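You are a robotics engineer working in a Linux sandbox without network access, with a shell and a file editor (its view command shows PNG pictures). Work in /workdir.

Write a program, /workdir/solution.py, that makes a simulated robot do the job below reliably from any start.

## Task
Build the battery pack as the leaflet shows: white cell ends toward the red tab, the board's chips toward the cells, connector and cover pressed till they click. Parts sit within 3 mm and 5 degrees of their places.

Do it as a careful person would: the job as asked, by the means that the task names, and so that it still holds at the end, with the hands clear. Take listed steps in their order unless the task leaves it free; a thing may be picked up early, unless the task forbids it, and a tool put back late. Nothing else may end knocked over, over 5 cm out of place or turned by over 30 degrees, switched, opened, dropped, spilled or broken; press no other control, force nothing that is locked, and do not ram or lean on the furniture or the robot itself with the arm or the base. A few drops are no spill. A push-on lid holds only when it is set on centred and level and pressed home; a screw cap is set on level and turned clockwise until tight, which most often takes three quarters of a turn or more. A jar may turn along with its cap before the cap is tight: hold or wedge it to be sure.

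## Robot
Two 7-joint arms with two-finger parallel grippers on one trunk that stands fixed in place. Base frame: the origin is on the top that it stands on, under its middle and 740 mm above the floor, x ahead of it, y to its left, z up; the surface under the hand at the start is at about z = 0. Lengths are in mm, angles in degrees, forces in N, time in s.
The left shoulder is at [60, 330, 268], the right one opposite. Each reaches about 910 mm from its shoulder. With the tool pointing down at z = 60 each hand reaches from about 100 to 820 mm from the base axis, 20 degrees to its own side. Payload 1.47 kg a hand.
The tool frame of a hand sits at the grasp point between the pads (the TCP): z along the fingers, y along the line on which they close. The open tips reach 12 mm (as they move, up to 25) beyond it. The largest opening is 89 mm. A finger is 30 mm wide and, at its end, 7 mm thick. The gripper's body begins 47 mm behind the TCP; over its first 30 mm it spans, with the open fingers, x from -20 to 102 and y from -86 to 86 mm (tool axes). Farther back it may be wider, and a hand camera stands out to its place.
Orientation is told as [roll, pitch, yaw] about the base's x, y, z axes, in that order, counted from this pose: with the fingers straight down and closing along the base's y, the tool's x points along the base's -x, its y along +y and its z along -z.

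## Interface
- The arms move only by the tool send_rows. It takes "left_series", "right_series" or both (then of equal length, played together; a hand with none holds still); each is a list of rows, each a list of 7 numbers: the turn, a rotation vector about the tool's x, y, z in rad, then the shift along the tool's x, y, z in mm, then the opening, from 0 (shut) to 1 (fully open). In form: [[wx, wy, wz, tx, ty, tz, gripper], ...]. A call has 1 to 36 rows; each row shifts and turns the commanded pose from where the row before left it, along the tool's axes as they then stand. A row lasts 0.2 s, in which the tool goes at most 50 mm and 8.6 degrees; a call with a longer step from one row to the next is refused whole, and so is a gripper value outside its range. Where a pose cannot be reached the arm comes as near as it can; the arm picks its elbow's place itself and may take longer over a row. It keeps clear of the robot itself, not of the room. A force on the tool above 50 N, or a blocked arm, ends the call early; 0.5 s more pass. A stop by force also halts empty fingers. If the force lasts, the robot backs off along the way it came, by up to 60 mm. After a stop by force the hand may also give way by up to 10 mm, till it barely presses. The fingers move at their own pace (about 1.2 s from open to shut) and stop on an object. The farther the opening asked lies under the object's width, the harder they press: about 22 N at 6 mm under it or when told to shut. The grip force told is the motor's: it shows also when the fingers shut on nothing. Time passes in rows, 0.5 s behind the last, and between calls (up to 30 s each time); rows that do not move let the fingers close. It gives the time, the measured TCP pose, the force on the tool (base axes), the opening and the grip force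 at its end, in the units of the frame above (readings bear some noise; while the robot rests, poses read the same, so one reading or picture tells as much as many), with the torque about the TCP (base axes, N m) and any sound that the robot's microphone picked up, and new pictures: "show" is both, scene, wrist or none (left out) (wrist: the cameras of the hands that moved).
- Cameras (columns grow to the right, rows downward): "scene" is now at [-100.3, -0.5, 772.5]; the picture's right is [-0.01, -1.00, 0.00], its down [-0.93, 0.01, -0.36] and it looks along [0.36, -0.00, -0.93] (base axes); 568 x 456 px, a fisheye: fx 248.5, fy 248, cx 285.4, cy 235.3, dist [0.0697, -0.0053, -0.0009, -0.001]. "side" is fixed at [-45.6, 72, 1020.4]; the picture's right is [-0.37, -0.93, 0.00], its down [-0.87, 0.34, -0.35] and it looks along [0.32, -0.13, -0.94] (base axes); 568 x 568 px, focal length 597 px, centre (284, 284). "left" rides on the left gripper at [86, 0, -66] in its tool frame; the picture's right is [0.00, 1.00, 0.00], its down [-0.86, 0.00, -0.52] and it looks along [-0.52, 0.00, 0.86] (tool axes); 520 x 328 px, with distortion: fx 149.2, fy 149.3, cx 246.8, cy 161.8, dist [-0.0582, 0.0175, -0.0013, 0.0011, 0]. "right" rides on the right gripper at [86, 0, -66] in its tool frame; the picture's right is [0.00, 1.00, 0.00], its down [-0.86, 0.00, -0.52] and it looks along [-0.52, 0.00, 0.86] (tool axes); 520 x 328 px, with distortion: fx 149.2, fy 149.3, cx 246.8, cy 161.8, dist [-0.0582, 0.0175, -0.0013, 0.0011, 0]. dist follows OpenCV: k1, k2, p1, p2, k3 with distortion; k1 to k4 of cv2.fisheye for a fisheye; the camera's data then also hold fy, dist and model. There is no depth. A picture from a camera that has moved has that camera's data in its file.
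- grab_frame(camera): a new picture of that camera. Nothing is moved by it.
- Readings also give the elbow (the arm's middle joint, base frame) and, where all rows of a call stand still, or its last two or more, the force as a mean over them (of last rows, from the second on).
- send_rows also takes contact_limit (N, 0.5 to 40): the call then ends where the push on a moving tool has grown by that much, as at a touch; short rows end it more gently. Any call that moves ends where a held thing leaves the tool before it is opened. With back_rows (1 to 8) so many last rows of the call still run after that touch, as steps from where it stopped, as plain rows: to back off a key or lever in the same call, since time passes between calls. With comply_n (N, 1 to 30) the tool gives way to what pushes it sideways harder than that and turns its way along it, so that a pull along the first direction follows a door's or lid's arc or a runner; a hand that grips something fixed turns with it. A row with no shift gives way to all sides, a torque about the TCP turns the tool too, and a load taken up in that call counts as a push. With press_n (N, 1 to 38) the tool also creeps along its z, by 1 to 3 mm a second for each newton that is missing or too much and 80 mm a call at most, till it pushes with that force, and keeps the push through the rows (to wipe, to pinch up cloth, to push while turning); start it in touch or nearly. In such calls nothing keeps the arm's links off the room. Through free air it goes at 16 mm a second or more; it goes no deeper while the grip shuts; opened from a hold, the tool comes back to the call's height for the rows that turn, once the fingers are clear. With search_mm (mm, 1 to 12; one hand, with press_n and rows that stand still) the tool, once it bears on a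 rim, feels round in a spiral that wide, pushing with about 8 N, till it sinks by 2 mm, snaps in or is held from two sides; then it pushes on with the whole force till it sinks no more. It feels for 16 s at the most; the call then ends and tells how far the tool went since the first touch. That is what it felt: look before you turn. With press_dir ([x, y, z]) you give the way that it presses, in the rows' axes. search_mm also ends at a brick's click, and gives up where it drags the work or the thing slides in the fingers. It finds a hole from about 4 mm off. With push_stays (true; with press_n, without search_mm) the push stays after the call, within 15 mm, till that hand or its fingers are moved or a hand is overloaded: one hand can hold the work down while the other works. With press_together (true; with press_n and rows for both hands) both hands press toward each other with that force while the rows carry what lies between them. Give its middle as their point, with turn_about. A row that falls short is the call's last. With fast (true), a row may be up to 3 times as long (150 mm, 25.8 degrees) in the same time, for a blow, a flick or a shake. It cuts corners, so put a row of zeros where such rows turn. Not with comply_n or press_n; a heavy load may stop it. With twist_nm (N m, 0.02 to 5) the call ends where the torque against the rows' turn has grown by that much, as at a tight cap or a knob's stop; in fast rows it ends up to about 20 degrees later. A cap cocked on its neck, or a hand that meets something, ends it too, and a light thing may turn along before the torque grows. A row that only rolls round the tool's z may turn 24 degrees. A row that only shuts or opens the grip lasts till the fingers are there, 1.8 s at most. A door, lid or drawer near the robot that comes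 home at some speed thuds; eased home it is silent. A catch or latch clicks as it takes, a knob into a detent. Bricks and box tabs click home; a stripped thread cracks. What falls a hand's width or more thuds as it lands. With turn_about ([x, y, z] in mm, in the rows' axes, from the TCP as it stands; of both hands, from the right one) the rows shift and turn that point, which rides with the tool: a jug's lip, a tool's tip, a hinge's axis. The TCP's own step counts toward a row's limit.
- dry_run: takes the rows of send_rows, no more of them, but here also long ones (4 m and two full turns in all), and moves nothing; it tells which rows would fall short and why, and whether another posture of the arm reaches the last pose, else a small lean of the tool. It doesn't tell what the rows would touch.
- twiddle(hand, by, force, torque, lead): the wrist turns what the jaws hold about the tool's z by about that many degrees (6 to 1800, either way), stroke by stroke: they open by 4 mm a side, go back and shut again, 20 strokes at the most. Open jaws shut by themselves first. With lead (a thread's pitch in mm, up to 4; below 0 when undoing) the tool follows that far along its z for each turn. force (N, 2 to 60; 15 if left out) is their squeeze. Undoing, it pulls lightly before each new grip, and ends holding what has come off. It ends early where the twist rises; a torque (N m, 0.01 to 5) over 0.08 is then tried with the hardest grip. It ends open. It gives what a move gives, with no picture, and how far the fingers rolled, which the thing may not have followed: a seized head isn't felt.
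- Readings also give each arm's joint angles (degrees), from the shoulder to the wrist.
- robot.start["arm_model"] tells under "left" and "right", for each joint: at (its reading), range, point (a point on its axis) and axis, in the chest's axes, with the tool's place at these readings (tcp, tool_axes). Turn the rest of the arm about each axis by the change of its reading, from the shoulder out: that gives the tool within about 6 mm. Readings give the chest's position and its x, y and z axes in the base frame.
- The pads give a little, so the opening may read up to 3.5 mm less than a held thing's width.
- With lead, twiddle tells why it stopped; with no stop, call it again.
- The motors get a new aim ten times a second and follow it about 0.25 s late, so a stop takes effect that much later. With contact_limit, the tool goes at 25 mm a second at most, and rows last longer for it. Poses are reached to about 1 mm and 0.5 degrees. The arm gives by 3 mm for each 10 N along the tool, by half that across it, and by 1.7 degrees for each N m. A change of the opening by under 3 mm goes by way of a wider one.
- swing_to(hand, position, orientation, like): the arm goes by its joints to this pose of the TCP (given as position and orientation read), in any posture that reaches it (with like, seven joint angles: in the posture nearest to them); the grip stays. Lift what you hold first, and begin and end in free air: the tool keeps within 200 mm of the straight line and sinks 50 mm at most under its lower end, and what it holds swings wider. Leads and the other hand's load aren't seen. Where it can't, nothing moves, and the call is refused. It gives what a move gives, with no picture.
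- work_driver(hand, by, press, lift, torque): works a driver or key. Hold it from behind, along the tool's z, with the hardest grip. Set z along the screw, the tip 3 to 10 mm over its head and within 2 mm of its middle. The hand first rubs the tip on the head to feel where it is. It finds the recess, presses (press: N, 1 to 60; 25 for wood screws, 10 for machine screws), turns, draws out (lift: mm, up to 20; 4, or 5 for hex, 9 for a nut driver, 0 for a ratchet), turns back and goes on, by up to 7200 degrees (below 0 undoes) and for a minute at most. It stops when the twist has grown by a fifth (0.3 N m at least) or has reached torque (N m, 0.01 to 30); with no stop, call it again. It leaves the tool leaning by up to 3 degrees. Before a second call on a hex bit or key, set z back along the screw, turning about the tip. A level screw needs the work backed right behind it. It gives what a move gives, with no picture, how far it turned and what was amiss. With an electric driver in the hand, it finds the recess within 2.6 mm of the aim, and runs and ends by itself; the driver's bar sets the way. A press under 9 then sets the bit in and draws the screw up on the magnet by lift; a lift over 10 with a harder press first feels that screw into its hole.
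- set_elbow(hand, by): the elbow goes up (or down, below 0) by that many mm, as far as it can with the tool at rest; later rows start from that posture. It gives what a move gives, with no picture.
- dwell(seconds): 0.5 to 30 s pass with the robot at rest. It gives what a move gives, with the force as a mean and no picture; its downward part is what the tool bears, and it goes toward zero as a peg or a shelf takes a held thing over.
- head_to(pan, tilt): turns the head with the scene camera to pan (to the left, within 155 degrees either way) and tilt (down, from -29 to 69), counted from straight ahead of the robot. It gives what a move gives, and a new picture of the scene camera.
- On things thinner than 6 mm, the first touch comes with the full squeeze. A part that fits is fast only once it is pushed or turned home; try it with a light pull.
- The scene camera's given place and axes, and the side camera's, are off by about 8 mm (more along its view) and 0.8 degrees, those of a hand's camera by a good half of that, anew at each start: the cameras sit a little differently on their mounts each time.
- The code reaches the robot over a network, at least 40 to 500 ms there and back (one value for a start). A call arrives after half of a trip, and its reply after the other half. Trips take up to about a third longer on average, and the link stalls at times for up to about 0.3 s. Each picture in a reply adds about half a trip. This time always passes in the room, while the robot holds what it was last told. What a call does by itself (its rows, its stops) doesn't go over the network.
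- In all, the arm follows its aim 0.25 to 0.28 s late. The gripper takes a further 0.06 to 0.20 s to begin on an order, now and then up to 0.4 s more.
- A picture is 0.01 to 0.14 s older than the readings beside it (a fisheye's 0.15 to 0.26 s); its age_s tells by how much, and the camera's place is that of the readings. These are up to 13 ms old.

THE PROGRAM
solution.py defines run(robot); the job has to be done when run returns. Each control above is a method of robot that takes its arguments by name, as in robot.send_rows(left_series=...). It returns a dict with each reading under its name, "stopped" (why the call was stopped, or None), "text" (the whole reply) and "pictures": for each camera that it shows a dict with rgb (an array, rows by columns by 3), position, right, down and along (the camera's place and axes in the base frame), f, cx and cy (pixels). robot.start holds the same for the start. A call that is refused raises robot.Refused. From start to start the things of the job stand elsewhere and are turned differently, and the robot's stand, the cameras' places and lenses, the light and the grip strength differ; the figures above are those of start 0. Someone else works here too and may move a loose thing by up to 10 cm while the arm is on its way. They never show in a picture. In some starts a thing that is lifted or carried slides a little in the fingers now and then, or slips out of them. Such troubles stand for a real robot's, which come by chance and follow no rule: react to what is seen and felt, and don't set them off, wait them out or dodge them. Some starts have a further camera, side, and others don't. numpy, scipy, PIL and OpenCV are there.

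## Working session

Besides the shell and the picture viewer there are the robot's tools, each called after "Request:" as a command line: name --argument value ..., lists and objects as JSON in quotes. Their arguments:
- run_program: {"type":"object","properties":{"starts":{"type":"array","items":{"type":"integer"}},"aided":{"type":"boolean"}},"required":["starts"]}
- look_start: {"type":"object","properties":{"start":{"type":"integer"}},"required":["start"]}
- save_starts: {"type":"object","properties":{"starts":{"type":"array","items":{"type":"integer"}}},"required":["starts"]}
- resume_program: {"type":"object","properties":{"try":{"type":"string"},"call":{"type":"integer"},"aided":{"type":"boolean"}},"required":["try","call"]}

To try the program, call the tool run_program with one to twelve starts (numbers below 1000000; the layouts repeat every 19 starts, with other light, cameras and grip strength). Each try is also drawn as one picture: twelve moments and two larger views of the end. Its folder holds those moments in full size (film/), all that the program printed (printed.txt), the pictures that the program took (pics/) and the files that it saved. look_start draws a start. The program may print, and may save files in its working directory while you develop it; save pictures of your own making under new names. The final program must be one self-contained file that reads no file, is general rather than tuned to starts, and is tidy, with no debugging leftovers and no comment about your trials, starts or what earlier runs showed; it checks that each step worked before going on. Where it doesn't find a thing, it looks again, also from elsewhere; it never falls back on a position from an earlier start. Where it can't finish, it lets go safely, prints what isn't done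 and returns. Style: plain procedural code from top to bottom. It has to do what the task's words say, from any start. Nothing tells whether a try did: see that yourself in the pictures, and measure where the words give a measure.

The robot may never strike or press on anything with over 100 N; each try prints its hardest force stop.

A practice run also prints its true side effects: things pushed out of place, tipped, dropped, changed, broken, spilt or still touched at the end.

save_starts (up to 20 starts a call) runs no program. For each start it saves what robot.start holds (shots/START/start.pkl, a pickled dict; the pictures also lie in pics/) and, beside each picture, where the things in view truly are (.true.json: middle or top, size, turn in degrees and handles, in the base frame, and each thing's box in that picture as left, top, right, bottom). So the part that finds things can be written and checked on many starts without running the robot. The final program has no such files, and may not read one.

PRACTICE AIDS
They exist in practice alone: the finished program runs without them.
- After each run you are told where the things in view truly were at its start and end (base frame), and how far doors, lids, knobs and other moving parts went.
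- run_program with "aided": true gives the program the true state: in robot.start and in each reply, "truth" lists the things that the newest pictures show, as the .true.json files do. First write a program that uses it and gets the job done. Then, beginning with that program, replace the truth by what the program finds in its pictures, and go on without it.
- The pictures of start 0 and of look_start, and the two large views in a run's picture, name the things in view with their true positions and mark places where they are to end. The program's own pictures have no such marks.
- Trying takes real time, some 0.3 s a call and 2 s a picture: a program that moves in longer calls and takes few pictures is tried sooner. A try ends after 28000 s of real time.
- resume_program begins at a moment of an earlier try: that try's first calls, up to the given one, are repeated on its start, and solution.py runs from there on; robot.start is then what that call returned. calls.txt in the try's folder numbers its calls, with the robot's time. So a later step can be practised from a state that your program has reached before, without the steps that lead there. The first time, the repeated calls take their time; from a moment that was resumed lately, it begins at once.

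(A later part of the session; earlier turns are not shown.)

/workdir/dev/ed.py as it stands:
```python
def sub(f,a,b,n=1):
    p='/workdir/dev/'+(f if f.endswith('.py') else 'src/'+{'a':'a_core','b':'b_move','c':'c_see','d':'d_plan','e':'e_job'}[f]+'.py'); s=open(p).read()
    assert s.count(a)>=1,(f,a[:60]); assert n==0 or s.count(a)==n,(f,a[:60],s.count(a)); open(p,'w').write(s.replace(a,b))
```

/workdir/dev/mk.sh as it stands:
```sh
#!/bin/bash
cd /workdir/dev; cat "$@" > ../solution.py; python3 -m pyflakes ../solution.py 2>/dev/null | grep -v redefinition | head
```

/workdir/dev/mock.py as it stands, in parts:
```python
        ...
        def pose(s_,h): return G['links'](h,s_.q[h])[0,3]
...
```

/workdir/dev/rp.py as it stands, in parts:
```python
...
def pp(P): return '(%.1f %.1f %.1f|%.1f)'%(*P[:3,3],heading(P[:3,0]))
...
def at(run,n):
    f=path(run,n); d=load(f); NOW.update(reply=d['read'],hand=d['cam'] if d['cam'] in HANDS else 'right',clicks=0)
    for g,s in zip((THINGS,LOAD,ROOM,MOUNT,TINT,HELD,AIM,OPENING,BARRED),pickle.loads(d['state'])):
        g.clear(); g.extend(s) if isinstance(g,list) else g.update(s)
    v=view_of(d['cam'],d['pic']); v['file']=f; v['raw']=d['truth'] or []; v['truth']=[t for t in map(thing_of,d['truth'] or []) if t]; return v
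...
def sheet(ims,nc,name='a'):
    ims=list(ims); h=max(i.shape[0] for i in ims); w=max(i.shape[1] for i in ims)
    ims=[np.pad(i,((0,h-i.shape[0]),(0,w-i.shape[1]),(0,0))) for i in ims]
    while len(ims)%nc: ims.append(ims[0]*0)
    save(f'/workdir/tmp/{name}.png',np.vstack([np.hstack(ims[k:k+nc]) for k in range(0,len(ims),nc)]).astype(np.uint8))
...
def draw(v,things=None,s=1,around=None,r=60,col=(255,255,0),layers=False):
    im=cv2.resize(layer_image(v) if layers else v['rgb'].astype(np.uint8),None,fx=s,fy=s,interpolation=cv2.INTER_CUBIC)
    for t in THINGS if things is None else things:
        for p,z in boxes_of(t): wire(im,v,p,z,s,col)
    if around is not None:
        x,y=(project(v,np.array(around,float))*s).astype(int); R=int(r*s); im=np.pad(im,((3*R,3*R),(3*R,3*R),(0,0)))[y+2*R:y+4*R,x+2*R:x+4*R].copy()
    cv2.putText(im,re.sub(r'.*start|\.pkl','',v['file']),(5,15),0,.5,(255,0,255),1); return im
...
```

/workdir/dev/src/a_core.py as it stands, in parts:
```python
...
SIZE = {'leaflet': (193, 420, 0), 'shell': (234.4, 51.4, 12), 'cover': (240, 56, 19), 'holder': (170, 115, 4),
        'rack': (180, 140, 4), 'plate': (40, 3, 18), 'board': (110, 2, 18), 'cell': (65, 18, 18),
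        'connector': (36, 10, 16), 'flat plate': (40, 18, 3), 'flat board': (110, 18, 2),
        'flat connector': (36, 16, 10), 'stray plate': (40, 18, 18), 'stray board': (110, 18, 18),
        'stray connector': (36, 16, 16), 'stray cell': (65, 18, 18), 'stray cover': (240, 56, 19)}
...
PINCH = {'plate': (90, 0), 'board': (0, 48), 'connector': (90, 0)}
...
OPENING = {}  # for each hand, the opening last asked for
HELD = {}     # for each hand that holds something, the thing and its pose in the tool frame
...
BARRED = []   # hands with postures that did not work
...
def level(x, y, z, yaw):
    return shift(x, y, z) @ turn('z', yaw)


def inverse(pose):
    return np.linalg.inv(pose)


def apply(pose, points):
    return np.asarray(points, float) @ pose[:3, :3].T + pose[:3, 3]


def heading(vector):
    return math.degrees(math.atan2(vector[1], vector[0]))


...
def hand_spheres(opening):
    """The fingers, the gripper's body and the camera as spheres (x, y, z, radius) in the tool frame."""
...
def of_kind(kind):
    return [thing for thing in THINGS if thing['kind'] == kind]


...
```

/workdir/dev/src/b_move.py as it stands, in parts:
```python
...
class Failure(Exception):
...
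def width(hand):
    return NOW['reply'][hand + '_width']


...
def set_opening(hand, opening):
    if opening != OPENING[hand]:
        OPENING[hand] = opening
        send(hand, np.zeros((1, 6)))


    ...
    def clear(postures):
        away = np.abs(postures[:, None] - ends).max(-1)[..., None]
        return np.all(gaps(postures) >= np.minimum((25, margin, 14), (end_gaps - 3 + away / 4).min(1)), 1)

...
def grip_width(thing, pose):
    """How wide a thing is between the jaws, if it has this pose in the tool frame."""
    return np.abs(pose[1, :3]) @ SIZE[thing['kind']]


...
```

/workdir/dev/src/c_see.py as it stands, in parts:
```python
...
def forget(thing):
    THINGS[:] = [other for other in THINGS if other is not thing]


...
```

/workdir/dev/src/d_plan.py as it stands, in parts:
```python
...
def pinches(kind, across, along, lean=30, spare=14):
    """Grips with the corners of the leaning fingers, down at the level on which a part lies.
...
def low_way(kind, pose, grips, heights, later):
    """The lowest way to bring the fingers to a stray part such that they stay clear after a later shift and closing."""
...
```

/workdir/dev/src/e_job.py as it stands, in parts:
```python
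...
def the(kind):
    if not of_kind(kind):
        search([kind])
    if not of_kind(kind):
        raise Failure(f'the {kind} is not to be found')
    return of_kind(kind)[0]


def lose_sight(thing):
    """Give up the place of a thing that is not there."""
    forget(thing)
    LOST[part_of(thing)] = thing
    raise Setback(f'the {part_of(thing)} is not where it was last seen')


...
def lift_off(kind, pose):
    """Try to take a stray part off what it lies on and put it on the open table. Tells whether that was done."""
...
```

```bash
cd /workdir/dev; cat z_slip.py ex16.py z_stop.py z_truth.py mkres.py z_res.py ex15.py; grep -n "SETBACK\|retrieve\|strays\|lift_off\|shove\|DONE" /workdir/runs/039_start233/log.txt | head -40
```

```text
# ---- simulated slips (development only): PLAN maps the number of parts built in to a slip
SAID=[]; RNG=np.random.default_rng(SEED)
def truth_log(kind):
    T=[o for o in NOW['reply'].get('truth') or [] if o['name']==NAMES[kind]]
    homes=[apply(t['pose'],p[1]) for f in('holder','shell') for t in of_kind(f) for p in LOAD[f]]
    for o in T:
        if min([math.dist(o['centre'],h) for h in homes],default=99)>4 and (kind!='cell' or min([math.dist(o['centre'],t['pose'][:3,3]) for t in of_kind('cell')],default=99)>8):
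            m=(kind,o['centre'],'yaw',o['yaw'],'tilt',o.get('tilt'),o['foot_top_z'])
            if m not in SAID: log('    TRUE #%d'%COUNT[0],*m); SAID.append(m)
def slip(hand):
    w=width(hand); g=min(1,(w+RNG.uniform(5,9))/89); d=RNG.normal(0,JOLT,2); a=math.radians(RNG.choice((-1,1))*SPIN)
    call('send_rows',**{hand+'_series':[[a,0,0,0,0,0,0],[a,0,0,0,0,0,0],[0,0,0,*d,0,g],[0,0,0,*d,0,g],[0,0,0,*-d,0,g],[0,0,0,*-d,0,g],[-a,0,0,0,0,0,g],[-a,0,0,0,0,0,g]]}); call('send_rows',**{hand+'_series':[[0]*7]})
    log('SLIP',HELD[hand][0]['kind'],pp(tool(hand))); NOW['slipped']=part_of(HELD[hand][0])
def due(hand,how):
    n=len(LOAD['shell'])
    if hand in HELD and HELD[hand][0]['kind']==SEATS[n][0] and PLAN.get(n,'x')[0]==how: return PLAN.pop(n)
_rise=rise
def rise(hand,height):
    d=due(hand,'r')
    if d: _rise(hand,AIM[hand][2,3]+d[1]); slip(hand)
    _rise(hand,height)
_swing=swing
def swing(hand,start,goal):
    d=due(hand,'s') if np.abs(goal-start).max()>20 else None
    if d:
        mid=start+(goal-start)*d[1]; _swing(hand,start,mid); slip(hand); return False
    return _swing(hand,start,goal)
_line_up=line_up
def line_up(hand,pose):
    d=due(hand,'l')
    if d:
        S=the('shell')['pose']; move(hand,shift(*S[:3,:3]@(*d[1][:2],0))@AIM[hand]@turn('z',d[1][2])); slip(hand); check_held(hand)
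    _line_up(hand,pose)
_look=look
def look(hand):
    v=_look(hand)
    if NOW.get('slipped') and not HELD: truth_log(NOW['slipped'])
    return v
_fill=fill
def fill(seat):
    _fill(seat); NOW['slipped']=None

SEED=2; JOLT=1; SPIN=2; PLAN={}
_run=run
def run(robot):
    R=np.random.default_rng(int(abs(np.sum(robot.start['pictures']['scene']['position']))*1000))
    for n in CHOICE(R):
        s=R.random()>.3; PLAN[n]=('l',(s*R.uniform(-30,30),s*R.uniform(-22,22),s*float(np.clip(R.normal(0,25),-45,45))))
    print({k:np.round(v[1]).tolist() for k,v in PLAN.items()})
    _run(robot)
CHOICE=lambda R:[4]

_fill2=fill
def fill(seat):
    if len(LOAD['shell'])>=5: raise Failure('test ends')
    _fill2(seat)

# ---- experiment helpers (aided)
NAMES={'plate':'contact plate','board':'protection board','connector':'connector block','cell':'battery cell','cover':'battery cover'}
def true_near(kind,point,reply=None):
    T=[o for o in (reply or NOW['reply']).get('truth') or [] if o['name']==NAMES[kind]]
    return sorted(T,key=lambda o:math.dist(o['centre'][:2],point[:2]))
def tshow(o): return str({k:v for k,v in o.items() if k not in('name','box','boxes','box_px')})[:230]
def let_drop(hand,velocity,spin=0):
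    """open the fingers while the hand moves"""
    thing,pose=HELD.pop(hand); v=np.array(velocity)*.2@AIM[hand][:3,:3]; w=width(hand)
    rows=[[math.radians(spin)*.2,0,0,*v,g] for g in (0,(w+8)/89,(w+8)/89,(w+8)/89,(w+8)/89)]
    call('send_rows',**{hand+'_series':rows}); AIM[hand]=tool(hand); OPENING[hand]=w+8
    return thing
def snaps(hand,point,distances=(280,170)):
    for d in distances:
        q=lookout(hand,point[:2],d)
        if q is not None:
            with contextlib.suppress(Setback): travel(hand,q); look(hand)
"""mkres.py run n -> z_res.py restoring the state at picture n; prints the call number"""
import sys,glob,base64,pickle; from cam import load
d=load(glob.glob(f'/workdir/runs/{sys.argv[1]}/{int(sys.argv[2]):03d}_*.pkl')[0]); t=d['read']['t']
open('z_res.py','w').write('''
import base64
def restore(robot):
    NOW.update(robot=robot, reply=robot.start, hand=%r, clicks=0)
    for g,s in zip((THINGS,LOAD,ROOM,MOUNT,TINT,HELD,AIM,OPENING,BARRED),pickle.loads(base64.b64decode(%r))):
        g.clear(); g.extend(s) if isinstance(g,list) else g.update(s)
'''%(d['cam'],base64.b64encode(d['state'])))
print([l.split()[0] for l in open(f'/workdir/runs/{sys.argv[1]}/calls.txt') if abs(float(l.split()[1])-t)<.11],t)

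import base64
def restore(robot):
    NOW.update(robot=robot, reply=robot.start, hand='left', clicks=0)
    for g,s in zip((THINGS,LOAD,ROOM,MOUNT,TINT,HELD,AIM,OPENING,BARRED),pickle.loads(base64.b64decode(b'gASVmAwAAAAAAAAoXZQofZQojARraW5klIwHbGVhZmxldJSMBHBvc2WUjBZudW1weS5fY29yZS5tdWx0aWFycmF5lIwMX3JlY29uc3RydWN0lJOUjAVudW1weZSMB25kYXJyYXmUk5RLAIWUQwFilIeUUpQoSwFLBEsEhpRoCIwFZHR5cGWUk5SMAmY4lImIh5RSlChLA4wBPJROTk5K/////0r/////SwB0lGKJQ4BvfmPp///vP77elkhDBTM/AAAAAAAAAAAwLY6WeG2AQMXelkhDBTO/cH5j6f//7z8AAAAAAAAAAPj3Q2ZUZRvAAAAAAAAAAAAAAAAAAAAAAAAAAAAAAPA/AAAAAAAAAAAAAAAAAAAAAAAAAAAAAAAAAAAAAAAAAAAAAAAAAADwP5R0lGKMBXJvdWdolIl1fZQoaAKMBXNoZWxslGgEaAdoCksAhZRoDIeUUpQoSwFLBEsEhpRoFIlDgIAMj8sGg3Q/5TUztOX/7z8AAAAAAAAAADoaRBi2WnRA5jUztOX/779/DI/LBoN0PwAAAAAAAAAAc9tAJe9WRkAAAAAAAAAAAAAAAAAAAAAAAAAAAAAA8D8AAAAAAAAYQAAAAAAAAAAAAAAAAAAAAAAAAAAAAAAAAAAAAAAAAPA/lHSUYmgZiXV9lChoAowFY292ZXKUaARoB2gKSwCFlGgMh5RSlChLAUsESwSGlGgUiUOAHEqUZbexsr9gXQD0IOrvvwAAAAAAAAAAraU33aGVfEBeXQD0IOrvPxlKlGW3sbK/AAAAAAAAAAApeO2Np7w8QAAAAAAAAAAAAAAAAAAAAAAAAAAAAADwPwAAAAAAACNAAAAAAAAAAAAAAAAAAAAAAAAAAAAAAAAAAAAAAAAA8D+UdJRiaBmJdX2UKGgCjAZob2xkZXKUaARoB2gKSwCFlGgMh5RSlChLAUsESwSGlGgUiUOAbNzVAq3I0j8pRwaXOJfuPwAAAAAAAAAADJbksZuRdEAoRwaXOJfuv27c1QKtyNI/AAAAAAAAAACZdLZwWAdrwAAAAAAAAAAAAAAAAAAAAAAAAAAAAADwPwAAAAAAAABAAAAAAAAAAAAAAAAAAAAAAAAAAAAAAAAAAAAAAAAA8D+UdJRiaBmJdX2UKGgCjARyYWNrlGgEaAdoCksAhZRoDIeUUpQoSwFLBEsEhpRoFIlDgC8BCrJmynm/165jbdb/778AAAAAAAAAAB8FkXVyJ3dA1a5jbdb/7z8rAQqyZsp5vwAAAAAAAAAAenIvSn/ackAAAAAAAAAAAAAAAAAAAAAAAAAAAAAA8D8AAAAAAAAAQAAAAAAAAAAAAAAAAAAAAAAAAAAAAAAAAAAAAAAAAPA/lHSUYmgZiXV9lChoAowEY2VsbJRoBGgHaApLAIWUaAyHlFKUKEsBSwRLBIaUaBSJQ4AH4yl9+/fSP/ZJVX/rj+4/AAAAAAAAAAAFWb5R7WFsQPZJVX/rj+6/CeMpffv30j8AAAAAAAAAANpJ1QWX2mJAAAAAAAAAAAAAAAAAAAAAAAAAAAAAAPA/AAAAAAAAIkAAAAAAAAAAAAAAAAAAAAAAAAAAAAAAAAAAAAAAAADwP5R0lGJoGYl1fZQoaAKMCWNvbm5lY3RvcpRoBGgHaApLAIWUaAyHlFKUKEsBSwRLBIaUaBSJQ4A5fzBGrwbuv8KD+A0+Ida/AAAAAAAAAADd9zFrF/B9QMGD+A0+IdY/On8wRq8G7r8AAAAAAAAAAJnP/1HLr3bAAAAAAAAAAAAAAAAAAAAAAAAAAAAAAPA/AAAAAAAAIEAAAAAAAAAAAAAAAAAAAAAAAAAAAAAAAAAAAAAAAADwP5R0lGJoGYl1fZQoaAJoO2gEaAdoCksAhZRoDIeUUpQoSwFLBEsEhpRoFIlDgMWnDrnWVuq/W0R44DMs4j8AAAAAAAAAAM5HaLjCF2ZAWkR44DMs4r/Gpw651lbqvwAAAAAAAAAAac9z78Nrb0AAAAAAAAAAAAAAAAAAAAAAAAAAAAAA8D8AAAAAAAAiQAAAAAAAAAAAAAAAAAAAAAAAAAAAAAAAAAAAAAAAAPA/lHSUYmgZiXV9lChoAmg7aARoB2gKSwCFlGgMh5RSlChLAUsESwSGlGgUiUOAJSgEIO3Syr/PN/uDGUrvvwAAAAAAAAAAC/cF83MVcEDPN/uDGUr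vPycoBCDt0sq/AAAAAAAAAACR2C0iopV3QAAAAAAAAAAAAAAAAAAAAAAAAAAAAADwPwAAAAAAACJAAAAAAAAAAAAAAAAAAAAAAAAAAAAAAAAAAAAAAAAA8D+UdJRiaBmJdX2UKGgCaDtoBGgHaApLAIWUaAyHlFKUKEsBSwRLBIaUaBSJQ4AABJErUrzUP02SFqodRu4/AAAAAAAAAABX7NKqCW6AQE6SFqodRu6/AASRK1K81D8AAAAAAAAAADzx04PgaXFAAAAAAAAAAAAAAAAAAAAAAAAAAAAAAPA/AAAAAAAAIkAAAAAAAAAAAAAAAAAAAAAAAAAAAAAAAAAAAAAAAADwP5R0lGJoGYl1ZX2UKGgrXZRoG12UKIwFcGxhdGWUSpH///9K/v///0sGh5RLWoeUaGJK2////0r+////SwaHlEtah5RoYkslSv7///9LBoeUS1qHlGhiS29K/v///0sGh5RLWoeUjAVib2FyZJRLAEdANczMzMzMzUsGh5RLAIeUaDtKtv///0dAIQAAAAAAAEsGh5RLAIeUZXV9lCiMBGJhY2uUaAWMBnNjYWxhcpSTlGgRjAJpOJSJiIeUUpQoSwNoFU5OTkr/////Sv////9LAHSUYkMIxP////////+UhpRSlIwFZnJvbnSUaHNodkMI1AIAAAAAAACUhpRSlIwFcmlnaHSUaHNodkMIvP3///////+UhpRSlIwEbGVmdJRoc2h2QwiIAgAAAAAAAJSGlFKUdX2UKIwFc2NlbmWUaAdoCksAhZRoDIeUUpQoSwFLBEsEhpRoFIlDgP///////+8/CcR8jF8iADyu1psmDyjEOwAAAAAAAIC8QP95pSM7CrwAAAAAAADwP3AHkm10tUi8AAAAAAAAIL0Ar+3nIQb6O6hkfusEX1W8AAAAAAAA8D8AAAAAAABAvQAAAAAAAAAAAAAAAAAAAAAAAAAAAAAAAAAAAAAAAPA/lHSUYmh/aAdoCksAhZRoDIeUUpQoSwFLBEsEhpRoFIlDgKDVs0caN3m/eoWDR8VA678kM6wXIsXgvxhIAYVa+FRAqglHRqD/7z+DeUgmfJSCv4A/oHhljWg/gNb+KpOo/7/r9OzY5+19vxF0nTvJxOC/9ooJ4ehA6z+64NLjxU1QwAAAAAAAAAAAAAAAAAAAAAAAAAAAAAAAAAAAAAAAAPA/lHSUYmiDaAdoCksAhZRoDIeUUpQoSwFLBEsEhpRoFIlDgPsJXpeVQ2q/355niNU4678oHgQpONLgv2KTbz919VRA+QMWLeD/7z/ipmC5N9F0v64uhPI5amE/APy7f8DL7L/f3tvipFlyv2E/aCMZ0uC/DAXWodw46z8086z8LTZQwAAAAAAAAAAAAAAAAAAAAAAAAAAAAAAAAAAAAAAAAPA/lHSUYnV9lChoiGgHaApLAIWUaAyHlFKUKEsBSwOFlGgRjAJmNJSJiIeUUpQoSwNoFU5OTkr/////Sv////9LAHSUYolDDIOL4j5QN588gMucQJR0lGJof2gHaApLAIWUaAyHlFKUKEsBSwOFlGiiiUMMqmbXPnJr1DwMTJ9AlHSUYmiDaAdoCksAhZRoDIeUUpQoSwFLA4WUaKKJQwy31As/qPDjPBwJm0CUdJRidX2UfZQoaH9oB2gKSwCFlGgMh5RSlChLAUsESwSGlGgUiUOAmMztB1kw5j9Jbng0wQ7nv2hApfy3nnk8BpHfhnkxdkBJbng0wQ7nv5jM7QdZMOa/AAAAAAAAAAAAAAAAAKB0wGNmddnTw3G81FBdXeR1cjwAAAAAAADwvwiSU21CK39AAAAAAAAAAAAAAAAAAAAAAAAAAAAAAAAAAAAAAAAA8D+UdJRiaINoB2gKSwCFlGgMh5RSlChLAUsESwSGlGgUiUOA4jUztOX/7z/WDY/LBoN0P5JbZF9xL+m89JntZ7iKcUDxDY/LBoN0P+A1M7Tl/++/dhhMumJz7zy6mrLjFjpGQLe0kUsaZui8IBM0+j4d8LwAAAAAAADwv4z/////f1NAAAAAAAAAAAAAAAAAAAAAAAAAAAAAAAAAAAAAAAAA8D+UdJRidX2UKGh/R0BWIAAAAAAAaINLSHVdlHSULg=='))):
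        g.clear(); g.extend(s) if isinstance(g,list) else g.update(s)

def run(robot):
    restore(robot); LOST['cell']={'kind':'cell','pose':level(314,115,12,-90)}
    for attempt in range(3):
        try:
            for h in HANDS: rise(h,HOVER)
            fill(SEATS[6]); break
        except Setback: pass
        except Failure as f: log('FAILURE',f); break
    for h in HANDS: rise(h,HOVER); park(h)
64: 177.8 fill DONE 1 plate
82: 223.6 fill DONE 2 plate
100: 269.7 fill DONE 3 plate
116: 316.0 fill DONE 4 plate
126: 343.5 SETBACK the board slipped from the hand #42
131: 347.4 retrieve board (259.2 -32.7 55.9|-82.2)
132: 353.6 strays #44 (264.6 -34.7 13.0|-84.0)
133: 353.6 shove board(264.6 -34.7 13.0|-84.0)
134: 353.6 lift_off board (264.6 -34.7 13.0|-84.0) False
135: 359.9 strays #45 (265.3 -28.8 13.0|-84.0)
136: 359.9 shove board(265.3 -28.8 13.0|-84.0)
137: 359.9 lift_off board (265.3 -28.8 13.0|-84.0) False
138: 364.6 strays #46 (264.6 -36.6 13.0|-84.0)
139: 364.6 shove board(268.6 -36.2 13.0|-84.0)
140: 364.6 lift_off board (268.6 -36.2 13.0|-84.0) False
141: 369.5 strays #47 (265.3 -28.8 13.0|-84.0)
142: 369.5 shove board(269.3 -28.4 13.0|-84.0)
143: 369.5 lift_off board (269.3 -28.4 13.0|-84.0) False
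144: 374.1 strays #48 (264.6 -34.7 13.0|-84.0)
145: 374.1 shove board(264.6 -34.7 13.0|-84.0)
146: 374.1 lift_off board (264.6 -34.7 13.0|-84.0) False
147: 378.8 strays #49 (265.4 -28.8 13.0|-84.0)
148: 378.8 shove board(265.4 -28.8 13.0|-84.0)
149: 378.8 lift_off board (265.4 -28.8 13.0|-84.0) False
150: 387.2 strays #50 (264.2 -36.0 13.0|-84.0)
151: 387.2 shove board(264.2 -36.0 13.0|-84.0)
152: 387.2 lift_off board (264.2 -36.0 13.0|-84.0) False
153: 395.0 strays #51 
154: 400.1 strays #52 (257.8 -28.8 13.0|-80.0)
155: 400.1 shove board(257.8 -28.8 13.0|-80.0)
156: 400.1 lift_off board (257.8 -28.8 13.0|-80.0) False
157: 405.5 strays #53 
158: 413.2 strays #54 
159: 418.5 strays #55 
160: 426.2 strays #56 
161: 433.5 strays #57 
162: 441.0 strays #58 
163: 449.1 strays #59 
168: 467.7 SETBACK the board is not where it was last seen #60
169: 477.5 strays #61 (264.2 -31.7 13.0|-84.0)
```

```bash
cd /workdir/dev; export OMP_NUM_THREADS=1; grep "SETBACK\|retrieve\|strays\|lift_off\|shove\|DONE\|TRUE\|inspect\|reach_down" /workdir/runs/039_start232/log.txt | sed -n 9,50p | cut -c1-170
cat > t21.py <<'E'
from rp import *
ims=[]
for r,n in (('039_start232',44),('039_start232',110),('039_start233',44)):
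    v=at(r,n); b=[o for o in v['raw'] if o['name']=='protection board'][0]; S=the('shell')['pose']
    print(b['centre'],b['yaw'],b.get('tilt'),apply(inverse(S),b['centre']),heading(S[:3,0]))
    ims.append(draw(v,[],s=4,around=b['centre'],r=65))
sheet(ims,3)
E
python3 t21.py
```

```text
 281.3 reach_down board (313.7 -313.6 13.0|-97.4)
 297.5 SETBACK the board slipped from the hand #43
 301.1     TRUE #44 board [368.0, -1.0, 11.0] yaw -95.0 tilt 2 [0.0, 23.0]
 301.1 retrieve board (366.0 2.0 56.7|-95.7)
 306.6 strays #45 (372.3 0.0 1.0|-96.0)
 306.6 shove board(372.3 0.0 1.0|-96.0)
 310.5 reach_down stray board (372.3 0.0 13.8|-96.0)
 319.5 lift_off board (372.3 0.0 1.0|-96.0) False
 322.1     TRUE #46 board [364.0, -36.0, 12.0] yaw -95.0 tilt 0 [3.0, 21.0]
 322.1 strays #46 (368.6 -34.2 1.0|-96.0)
 322.1 shove board(368.6 -34.2 1.0|-96.0)
 322.1 lift_off board (368.6 -34.2 1.0|-96.0) False
 327.2 strays #47 (364.0 -28.0 1.0|-92.0)
 327.2 shove board(368.0 -28.1 1.0|-92.0)
 327.2 lift_off board (368.0 -28.1 1.0|-92.0) False
 332.1 strays #48 (368.6 -32.1 1.0|-96.0)
 332.1 shove board(372.5 -32.5 1.0|-96.0)
 335.8 reach_down stray board (372.5 -32.5 9.8|-96.0)
 344.9 lift_off board (372.5 -32.5 1.0|-96.0) False
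 347.4     TRUE #49 board [360.0, -69.0, 12.0] yaw -95.0 tilt 3 [0.0, 23.0]
 347.4 strays #49 (359.9 -71.3 1.0|-96.0)
 355.2 reach_down stray board (359.9 -71.3 9.0|-96.0)
 362.2 SETBACK the board is not where it was last seen #49
 364.4 lift_off board (359.9 -71.3 1.0|-96.0) False
 367.5 strays #50 (360.2 -82.7 1.0|-96.0)
 371.4 reach_down stray board (360.2 -82.7 9.0|-96.0)
 378.0 SETBACK the board is not where it was last seen #50
 380.3 lift_off board (360.2 -82.7 1.0|-96.0) False
 383.4 strays #51 (361.9 -76.4 1.0|-96.0)
 387.5 reach_down stray board (361.9 -76.4 9.0|-96.0)
 394.0 SETBACK the board is not where it was last seen #51
 396.3 lift_off board (361.9 -76.4 1.0|-96.0) False
 401.7 strays #52 (364.0 -71.2 1.0|-96.0)
 407.7 reach_down stray board (364.0 -71.2 9.0|-96.0)
 414.5 SETBACK the board is not where it was last seen #52
 416.8 lift_off board (364.0 -71.2 1.0|-96.0) False
 419.9 strays #53 
 426.7 strays #54 (358.7 -72.7 1.0|-92.0)
 432.7 reach_down stray board (358.7 -72.7 9.0|-92.0)
 439.3 SETBACK the board is not where it was last seen #54
 441.5 lift_off board (358.7 -72.7 1.0|-92.0) False
 445.5 strays #55 
[368.0, -1.0, 11.0] -95.0 2 [23.  27.6  5. ] -95.29506429438574
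[372.0, -69.0, 12.0] -88.0 3 [90.3 37.9  6. ] -95.37168192395748
[266.0, -29.0, 22.0] -82.0 90 [10.2 11.1 16. ] -92.57130693148828
```

View /workdir/tmp/a.png

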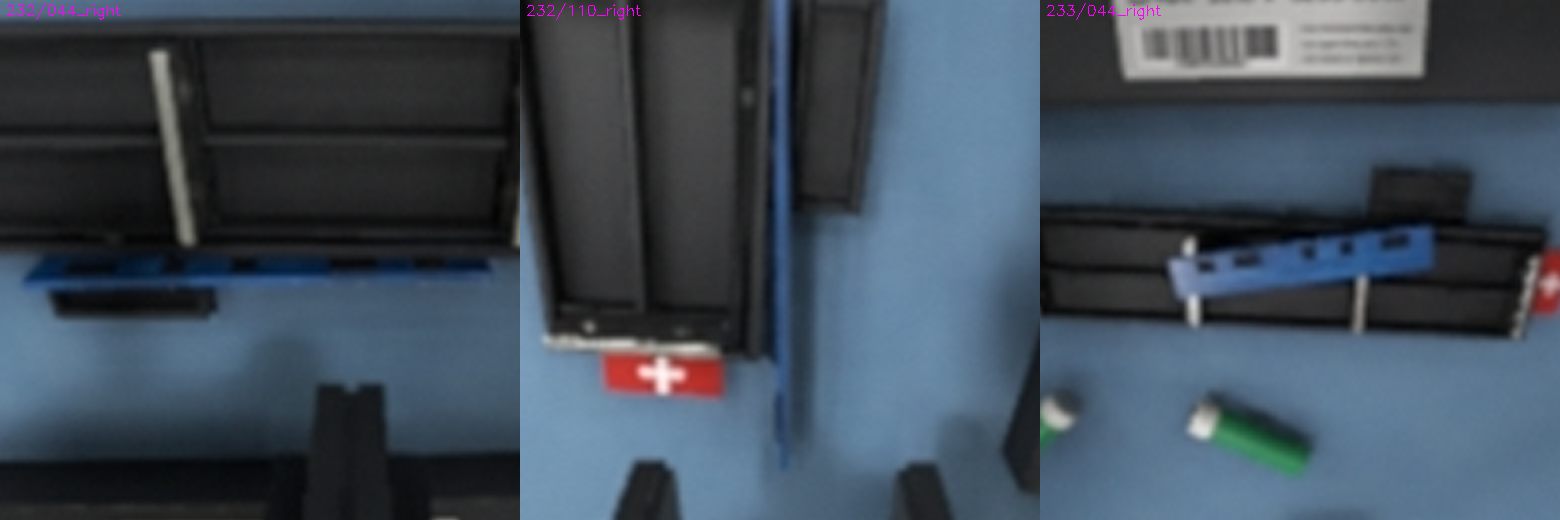

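```bash
cd /workdir/dev; export OMP_NUM_THREADS=1; python3 - <<'E'
from ed import sub
sub('b','''def grip_width(thing, pose):
    """How wide a thing is between the jaws, if it has this pose in the tool frame."""
    return np.abs(pose[1, :3]) @ SIZE[thing['kind']]
''','''def grip_range(thing, pose):
    """The least and greatest opening on a thing that has this pose in the tool frame; a stray board may be on edge."""
    across = np.abs(pose[1, :3]) @ SIZE[thing['kind']]
    return 0.7 if thing['kind'] == 'stray board' else max(across - 6, 0.7), across + 4
''')
sub('b',"width(hand) < max(grip_width(*HELD[hand]) - 6, 0.7):","width(hand) < grip_range(*HELD[hand])[0]:")
sub('e','''    opening = OPENING[hand]
    set_opening(hand, shut)''','''    opening, (least, most) = OPENING[hand], grip_range(thing, pose)
    set_opening(hand, shut)''')
sub('e',"if not max(grip_width(thing, pose) - 6, 0.7) < width(hand) < grip_width(thing, pose) + 4:","if not least < width(hand) < most:")
sub('d','''    gap = SIZE[kind][0 if across else 1] if spare else 0
''','''    gap = SIZE[kind][0 if across else 1] if spare else 0
    shut = 0 if kind == 'stray board' else max(gap - 8, 0)
''')
sub('d',"'shut': gap - 8,","'shut': shut,")
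sub('d',"hand_spheres(max(way['grip']['shut'], 0))","hand_spheres(way['grip']['shut'])")
sub('e',"(0, 4) if kind == 'board' else (0, 4, 10.5, 12.5, 19, 21.5), 0)","(0, 4, 10.5, 12.5, 19, 21.5), 0)")
sub('e','''        BARRED.clear()
        lose_sight(the('holder') if 'slot' in things[0] else things[0])
''','''        BARRED.clear()
        if kind in PINCH and 'slot' not in things[0]:
            forget(things[0])
            if lift_off(kind, things[0]['pose']):
                return
        lose_sight(the('holder') if 'slot' in things[0] else things[0])
''')
E
grep -n grip_width *.py src/*.py | head; ./mk.sh src/*.py; python3 lint.py
cat > t21.py <<'E'
from rp import *
for r,n,P in (('039_start232',45,level(372.3,0,1,-96)),('039_start232',110,level(371.9,-69.4,9,-88)),('039_start233',44,level(264.6,-34.7,13,-84))):
    v=at(r,n); OPENING.update(left=88,right=88)
    for t in of_kind('board'): forget(t)
    grips=pinches('stray board',0,48,spare=18); w=low_way('stray board',P,grips,(0,4,10.5,12.5,19,21.5),0)
    print(r,n,w and (w['hand'],pp(w['thing']['pose']),pp(w['thing']['pose']@w['grip']['pose']),w['cost']))
E
python3 t21.py; python3 mkres.py 039_start233 43;  python3 mkres.py 039_start232 44
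```

```text
039_start232 45 ('left', '(372.3 0.0 19.5|-96.0)', '(367.3 -47.3 39.3|84.0)', np.float64(13.98097279956146))
039_start232 110 ('right', '(371.9 -69.4 9.0|-88.0)', '(373.6 -116.9 28.8|92.0)', np.float64(8.20678855339819))
039_start233 44 ('left', '(264.6 -34.7 19.5|-84.0)', '(269.6 -82.0 39.3|-84.0)', np.float64(16.037473518888866))
['175'] 347.4
['177'] 301.1
```

```bash
cd /workdir/dev; ./mk.sh src/*.py z_dev.py z_truth.py ex16.py z_slip.py z_stop.py
```

```text
(no output)
```

Request:
run_program --starts '[229,232,233,230,234,235]' --aided true

```text
start 229: the program ran to its end; ended at 590 s after 366 calls; force stops 0; side effects: none; picture: runs/040_start229/film.png
truly, at the start (base frame, mm): battery shell middle [304.0, -126.0, 6.0], turned -99.0 degrees; battery cell middle [112.0, 15.0, 9.0], turned -136.0 degrees; battery cell middle [196.0, 256.0, 9.0], turned 138.0 degrees; battery cell middle [402.0, 320.0, 9.0], turned 152.0 degrees; battery cell middle [161.0, 142.0, 9.0], turned -149.0 degrees; battery cell middle [436.0, 32.0, 9.0], turned 170.0 degrees; battery cell middle [468.0, 118.0, 9.0], turned 101.0 degrees; contact plate middle [359.0, -307.0, 13.0], turned -95.0 degrees; contact plate middle [356.0, -347.0, 13.0], turned -95.0 degrees; contact plate middle [353.0, -387.0, 13.0], turned -95.0 degrees; contact plate middle [350.0, -427.0, 13.0], turned -95.0 degrees; protection board middle [419.0, -372.0, 13.0], turned -95.0 degrees; connector block middle [232.0, -399.0, 8.0], turned -148.0 degrees; battery cover middle [431.0, -138.0, 10.0], turned -93.0 degrees; leaflet middle [579.0, -108.0, 133.0], turned -90.0 degrees; ribbed cell holder middle [341.0, 159.0, 4.0], turned -92.0 degrees
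truly, at the end (base frame, mm): battery shell middle [301.0, -126.0, 6.0], turned -97.0 degrees; battery cell middle [112.0, 15.0, 9.0], turned -136.0 degrees; battery cell middle [196.0, 256.0, 9.0], turned 138.0 degrees; battery cell middle [402.0, 320.0, 9.0], turned 152.0 degrees; battery cell middle [161.0, 142.0, 9.0], turned -149.0 degrees; battery cell middle [436.0, 32.0, 9.0], turned 170.0 degrees; battery cell middle [468.0, 118.0, 9.0], turned 101.0 degrees; contact plate middle [293.0, -79.0, 12.0], turned 83.0 degrees; contact plate middle [276.0, -226.0, 12.0], turned 83.0 degrees; contact plate middle [285.0, -152.0, 12.0], turned 83.0 degrees; contact plate middle [303.0, -6.0, 12.0], turned 83.0 degrees; protection board middle [313.0, -119.0, 12.0], turned -97.0 degrees; connector block middle [232.0, -399.0, 8.0], turned -148.0 degrees; battery cover middle [431.0, -138.0, 10.0], turned -93.0 degrees
{4: [-15.0, -13.0, 23.0]}
Stopped: test ends. Not built in: cell, cell, cell, cell, cell, cell, connector, cover

start 232: the program ran to its end; ended at 571 s after 332 calls; force stops 0; side effects: none; picture: runs/040_start232/film.png
truly, at the start (base frame, mm): battery shell middle [352.0, 16.0, 6.0], turned -95.0 degrees; battery cell middle [154.0, 198.0, 9.0], turned -122.0 degrees; battery cell middle [229.0, 140.0, 9.0], turned 91.0 degrees; battery cell middle [503.0, 311.0, 9.0], turned -170.0 degrees; battery cell middle [486.0, 163.0, 9.0], turned -138.0 degrees; battery cell middle [254.0, 22.0, 9.0], turned 8.0 degrees; battery cell middle [418.0, 207.0, 13.0], turned -90.0 degrees; contact plate middle [257.0, -245.0, 13.0], turned -97.0 degrees; contact plate middle [252.0, -285.0, 13.0], turned -97.0 degrees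; contact plate middle [247.0, -325.0, 13.0], turned -97.0 degrees; contact plate middle [242.0, -364.0, 13.0], turned -97.0 degrees; protection board middle [314.0, -313.0, 13.0], turned -97.0 degrees; connector block middle [189.0, -94.0, 8.0], turned 109.0 degrees; battery cover middle [472.0, -11.0, 10.0], turned -93.0 degrees; ribbed cell holder middle [370.0, 252.0, 4.0], turned -90.0 degrees; leaflet middle [629.0, -8.0, 133.0], turned -90.0 degrees
truly, at the end (base frame, mm): battery shell middle [354.0, 15.0, 6.0], turned -92.0 degrees; battery cell middle [154.0, 198.0, 9.0], turned -122.0 degrees; battery cell middle [229.0, 140.0, 9.0], turned 91.0 degrees; battery cell middle [503.0, 311.0, 9.0], turned -170.0 degrees; battery cell middle [486.0, 163.0, 9.0], turned -138.0 degrees; battery cell middle [254.0, 22.0, 9.0], turned 8.0 degrees; battery cell middle [418.0, 207.0, 13.0], turned -90.0 degrees; contact plate middle [345.0, 135.0, 12.0], turned 88.0 degrees; contact plate middle [343.0, 61.0, 12.0], turned -92.0 degrees; contact plate middle [340.0, -13.0, 12.0], turned -92.0 degrees; contact plate middle [337.0, -86.0, 12.0], turned -92.0 degrees; protection board middle [365.0, 23.0, 12.0], turned -92.0 degrees; connector block middle [189.0, -94.0, 8.0], turned 109.0 degrees; battery cover middle [472.0, -11.0, 10.0], turned -93.0 degrees
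{4: [21.0, 3.0, 1.0]}
Stopped: test ends. Not built in: cell, cell, cell, cell, cell, cell, connector, cover

start 233: the program ran to its end; ended at 606 s after 294 calls; force stops 0; side effects: bp board on the floor; picture: runs/040_start233/film.png
truly, at the start (base frame, mm): battery shell middle [265.0, -27.0, 6.0], turned -93.0 degrees; battery cell middle [166.0, 116.0, 9.0], turned -50.0 degrees; battery cell middle [384.0, 279.0, 9.0], turned -34.0 degrees; battery cell middle [309.0, 347.0, 12.0], turned 51.0 degrees; battery cell middle [164.0, 0.0, 9.0], turned 61.0 degrees; battery cell middle [76.0, 182.0, 9.0], turned 75.0 degrees; battery cell middle [15.0, 159.0, 9.0], turned 81.0 degrees; contact plate middle [248.0, -239.0, 13.0], turned -88.0 degrees; contact plate middle [249.0, -279.0, 13.0], turned -88.0 degrees; contact plate middle [251.0, -319.0, 13.0], turned -88.0 degrees; contact plate middle [252.0, -359.0, 13.0], turned -88.0 degrees; protection board middle [315.0, -297.0, 13.0], turned -88.0 degrees; connector block middle [18.0, -118.0, 8.0], turned -145.0 degrees; battery cover middle [356.0, -18.0, 10.0], turned -89.0 degrees; leaflet middle [516.0, -32.0, 133.0], turned -88.0 degrees; ribbed cell holder middle [270.0, 252.0, 4.0], turned -90.0 degrees
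truly, at the end (base frame, mm): battery shell middle [267.0, -27.0, 6.0], turned -92.0 degrees; battery cell middle [166.0, 116.0, 9.0], turned -50.0 degrees; battery cell middle [384.0, 279.0, 9.0], turned -34.0 degrees; battery cell middle [309.0, 347.0, 12.0], turned 51.0 degrees; battery cell middle [164.0, 0.0, 9.0], turned 61.0 degrees; battery cell middle [76.0, 182.0, 9.0], turned 75.0 degrees; battery cell middle [15.0, 159.0, 9.0], turned 81.0 degrees; contact plate middle [259.0, 92.0, 12.0], turned 88.0 degrees; contact plate middle [255.0, 19.0, 12.0], turned 88.0 degrees; contact plate middle [254.0, -55.0, 12.0], turned 88.0 degrees; contact plate middle [251.0, -129.0, 12.0], turned -92.0 degrees; protection board middle [267.0, 756.0, -739.0], turned 36.0 degrees; connector block middle [18.0, -118.0, 8.0], turned -145.0 degrees; battery cover middle [356.0, -18.0, 10.0], turned -89.0 degrees
{4: [14.0, -18.0, -10.0]}
Stopped: the board that got away cannot be had back. Not built in: board, cell, cell, cell, cell, cell, cell, connector, cover

start 230: the program ran to its end; ended at 1309 s after 659 calls; force stops 0; side effects: none; picture: runs/040_start230/film.png
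truly, at the start (base frame, mm): battery shell middle [372.0, -119.0, 6.0], turned -96.0 degrees; battery cell middle [221.0, -78.0, 9.0], turned 46.0 degrees; battery cell middle [250.0, 43.0, 9.0], turned -56.0 degrees; battery cell middle [190.0, 220.0, 9.0], turned 45.0 degrees; battery cell middle [488.0, 162.0, 9.0], turned 4.0 degrees; battery cell middle [480.0, 291.0, 9.0], turned 172.0 degrees; battery cell middle [293.0, 341.0, 9.0], turned -32.0 degrees; contact plate middle [373.0, -343.0, 13.0], turned -124.0 degrees; contact plate middle [351.0, -376.0, 13.0], turned -124.0 degrees; contact plate middle [329.0, -409.0, 13.0], turned -124.0 degrees; contact plate middle [307.0, -443.0, 13.0], turned -124.0 degrees; protection board middle [394.0, -429.0, 13.0], turned -124.0 degrees; connector block middle [276.0, -198.0, 8.0], turned -123.0 degrees; battery cover middle [472.0, -97.0, 10.0], turned -92.0 degrees; ribbed cell holder middle [370.0, 152.0, 4.0], turned -90.0 degrees; slotted plate holder middle [361.0, -407.0, 5.0], turned -124.0 degrees
truly, at the end (base frame, mm): battery shell middle [401.0, -126.0, 6.0], turned -108.0 degrees; battery cell middle [221.0, -78.0, 9.0], turned 46.0 degrees; battery cell middle [250.0, 43.0, 9.0], turned -56.0 degrees; battery cell middle [190.0, 220.0, 9.0], turned 45.0 degrees; battery cell middle [488.0, 162.0, 9.0], turned 4.0 degrees; battery cell middle [480.0, 291.0, 9.0], turned 172.0 degrees; battery cell middle [293.0, 341.0, 9.0], turned -32.0 degrees; contact plate middle [426.0, -9.0, 12.0], turned 73.0 degrees; contact plate middle [403.0, -79.0, 12.0], turned -108.0 degrees; contact plate middle [381.0, -149.0, 12.0], turned -108.0 degrees; contact plate middle [358.0, -219.0, 12.0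], turned -108.0 degrees; protection board middle [414.0, -171.0, 9.0], turned -108.0 degrees; connector block middle [276.0, -198.0, 8.0], turned -123.0 degrees; battery cover middle [480.0, -98.0, 10.0], turned -93.0 degrees
{4: [0.0, 0.0, -0.0]}
Stopped: the board that got away cannot be had back. Not built in: board, cell, cell, cell, cell, cell, cell, connector, cover

start 234: the program ran to its end; ended at 782 s after 471 calls; force stops 0; side effects: none; picture: runs/040_start234/film.png
truly, at the start (base frame, mm): battery shell middle [351.0, -24.0, 6.0], turned -87.0 degrees; battery cell middle [368.0, 413.0, 9.0], turned -58.0 degrees; battery cell middle [254.0, -71.0, 9.0], turned -81.0 degrees; battery cell middle [218.0, 123.0, 9.0], turned 96.0 degrees; battery cell middle [431.0, 225.0, 12.0], turned 135.0 degrees; battery cell middle [285.0, 333.0, 12.0], turned -29.0 degrees; battery cell middle [135.0, 197.0, 9.0], turned -134.0 degrees; contact plate middle [329.0, -224.0, 13.0], turned -87.0 degrees; contact plate middle [332.0, -264.0, 13.0], turned -87.0 degrees; contact plate middle [334.0, -304.0, 13.0], turned -87.0 degrees; contact plate middle [336.0, -344.0, 13.0], turned -87.0 degrees; protection board middle [398.0, -280.0, 13.0], turned -87.0 degrees; connector block middle [164.0, -173.0, 8.0], turned 142.0 degrees; battery cover middle [440.0, -52.0, 10.0], turned -89.0 degrees; slotted plate holder middle [358.0, -282.0, 5.0], turned -87.0 degrees; leaflet middle [617.0, 15.0, 133.0], turned -88.0 degrees
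truly, at the end (base frame, mm): battery shell middle [347.0, -25.0, 6.0], turned -88.0 degrees; battery cell middle [368.0, 413.0, 9.0], turned -58.0 degrees; battery cell middle [254.0, -71.0, 9.0], turned -81.0 degrees; battery cell middle [218.0, 123.0, 9.0], turned 96.0 degrees; battery cell middle [431.0, 225.0, 12.0], turned 135.0 degrees; battery cell middle [285.0, 333.0, 12.0], turned -29.0 degrees; battery cell middle [135.0, 197.0, 9.0], turned -134.0 degrees; contact plate middle [330.0, 94.0, 12.0], turned 92.0 degrees; contact plate middle [333.0, 20.0, 12.0], turned 92.0 degrees; contact plate middle [338.0, -127.0, 12.0], turned -88.0 degrees; contact plate middle [335.0, -54.0, 12.0], turned -88.0 degrees; protection board middle [358.0, -16.0, 12.0], turned -88.0 degrees; connector block middle [164.0, -173.0, 8.0], turned 142.0 degrees; battery cover middle [443.0, -52.0, 10.0], turned -88.0 degrees
{4: [16.0, 11.0, -28.0]}
Stopped: test ends. Not built in: cell, cell, cell, cell, cell, cell, connector, cover

start 235: the program ran to its end; ended at 389 s after 237 calls; force stops 0; side effects: none; picture: runs/040_start235/film.png
truly, at the start (base frame, mm): battery shell middle [201.0, -67.0, 6.0], turned -90.0 degrees; battery cell middle [98.0, -7.0, 9.0], turned 11.0 degrees; battery cell middle [63.0, -165.0, 9.0], turned -35.0 degrees; battery cell middle [315.0, 364.0, 9.0], turned 153.0 degrees; battery cell middle [202.0, 81.0, 9.0], turned -157.0 degrees; battery cell middle [377.0, 201.0, 9.0], turned -28.0 degrees; battery cell middle [7.0, 99.0, 9.0], turned -129.0 degrees; contact plate middle [213.0, -291.0, 13.0], turned -76.0 degrees; contact plate middle [223.0, -330.0, 13.0], turned -76.0 degrees; contact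 plate middle [233.0, -369.0, 13.0], turned -76.0 degrees; contact plate middle [242.0, -407.0, 13.0], turned -76.0 degrees; protection board middle [291.0, -333.0, 13.0], turned -76.0 degrees; connector block middle [120.0, 78.0, 8.0], turned 156.0 degrees; battery cover middle [298.0, -99.0, 10.0], turned -94.0 degrees; leaflet middle [468.0, -111.0, 133.0], turned -92.0 degrees; ribbed cell holder middle [220.0, 202.0, 4.0], turned -90.0 degrees
truly, at the end (base frame, mm): battery shell middle [202.0, -66.0, 6.0], turned -90.0 degrees; battery cell middle [98.0, -7.0, 9.0], turned 11.0 degrees; battery cell middle [63.0, -165.0, 9.0], turned -35.0 degrees; battery cell middle [315.0, 364.0, 9.0], turned 153.0 degrees; battery cell middle [202.0, 81.0, 9.0], turned -159.0 degrees; battery cell middle [377.0, 201.0, 9.0], turned -28.0 degrees; battery cell middle [7.0, 99.0, 9.0], turned -129.0 degrees; contact plate middle [188.0, 53.0, 12.0], turned 90.0 degrees; contact plate middle [188.0, -21.0, 12.0], turned 90.0 degrees; contact plate middle [188.0, -94.0, 12.0], turned -90.0 degrees; contact plate middle [188.0, -168.0, 12.0], turned -90.0 degrees; protection board middle [212.0, -57.0, 12.0], turned -90.0 degrees; connector block middle [120.0, 78.0, 8.0], turned 156.0 degrees; battery cover middle [287.0, -38.0, 10.0], turned -94.0 degrees
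{4: [0.0, -0.0, 0.0]}
Stopped: test ends. Not built in: cell, cell, cell, cell, cell, cell, connector, cover
```

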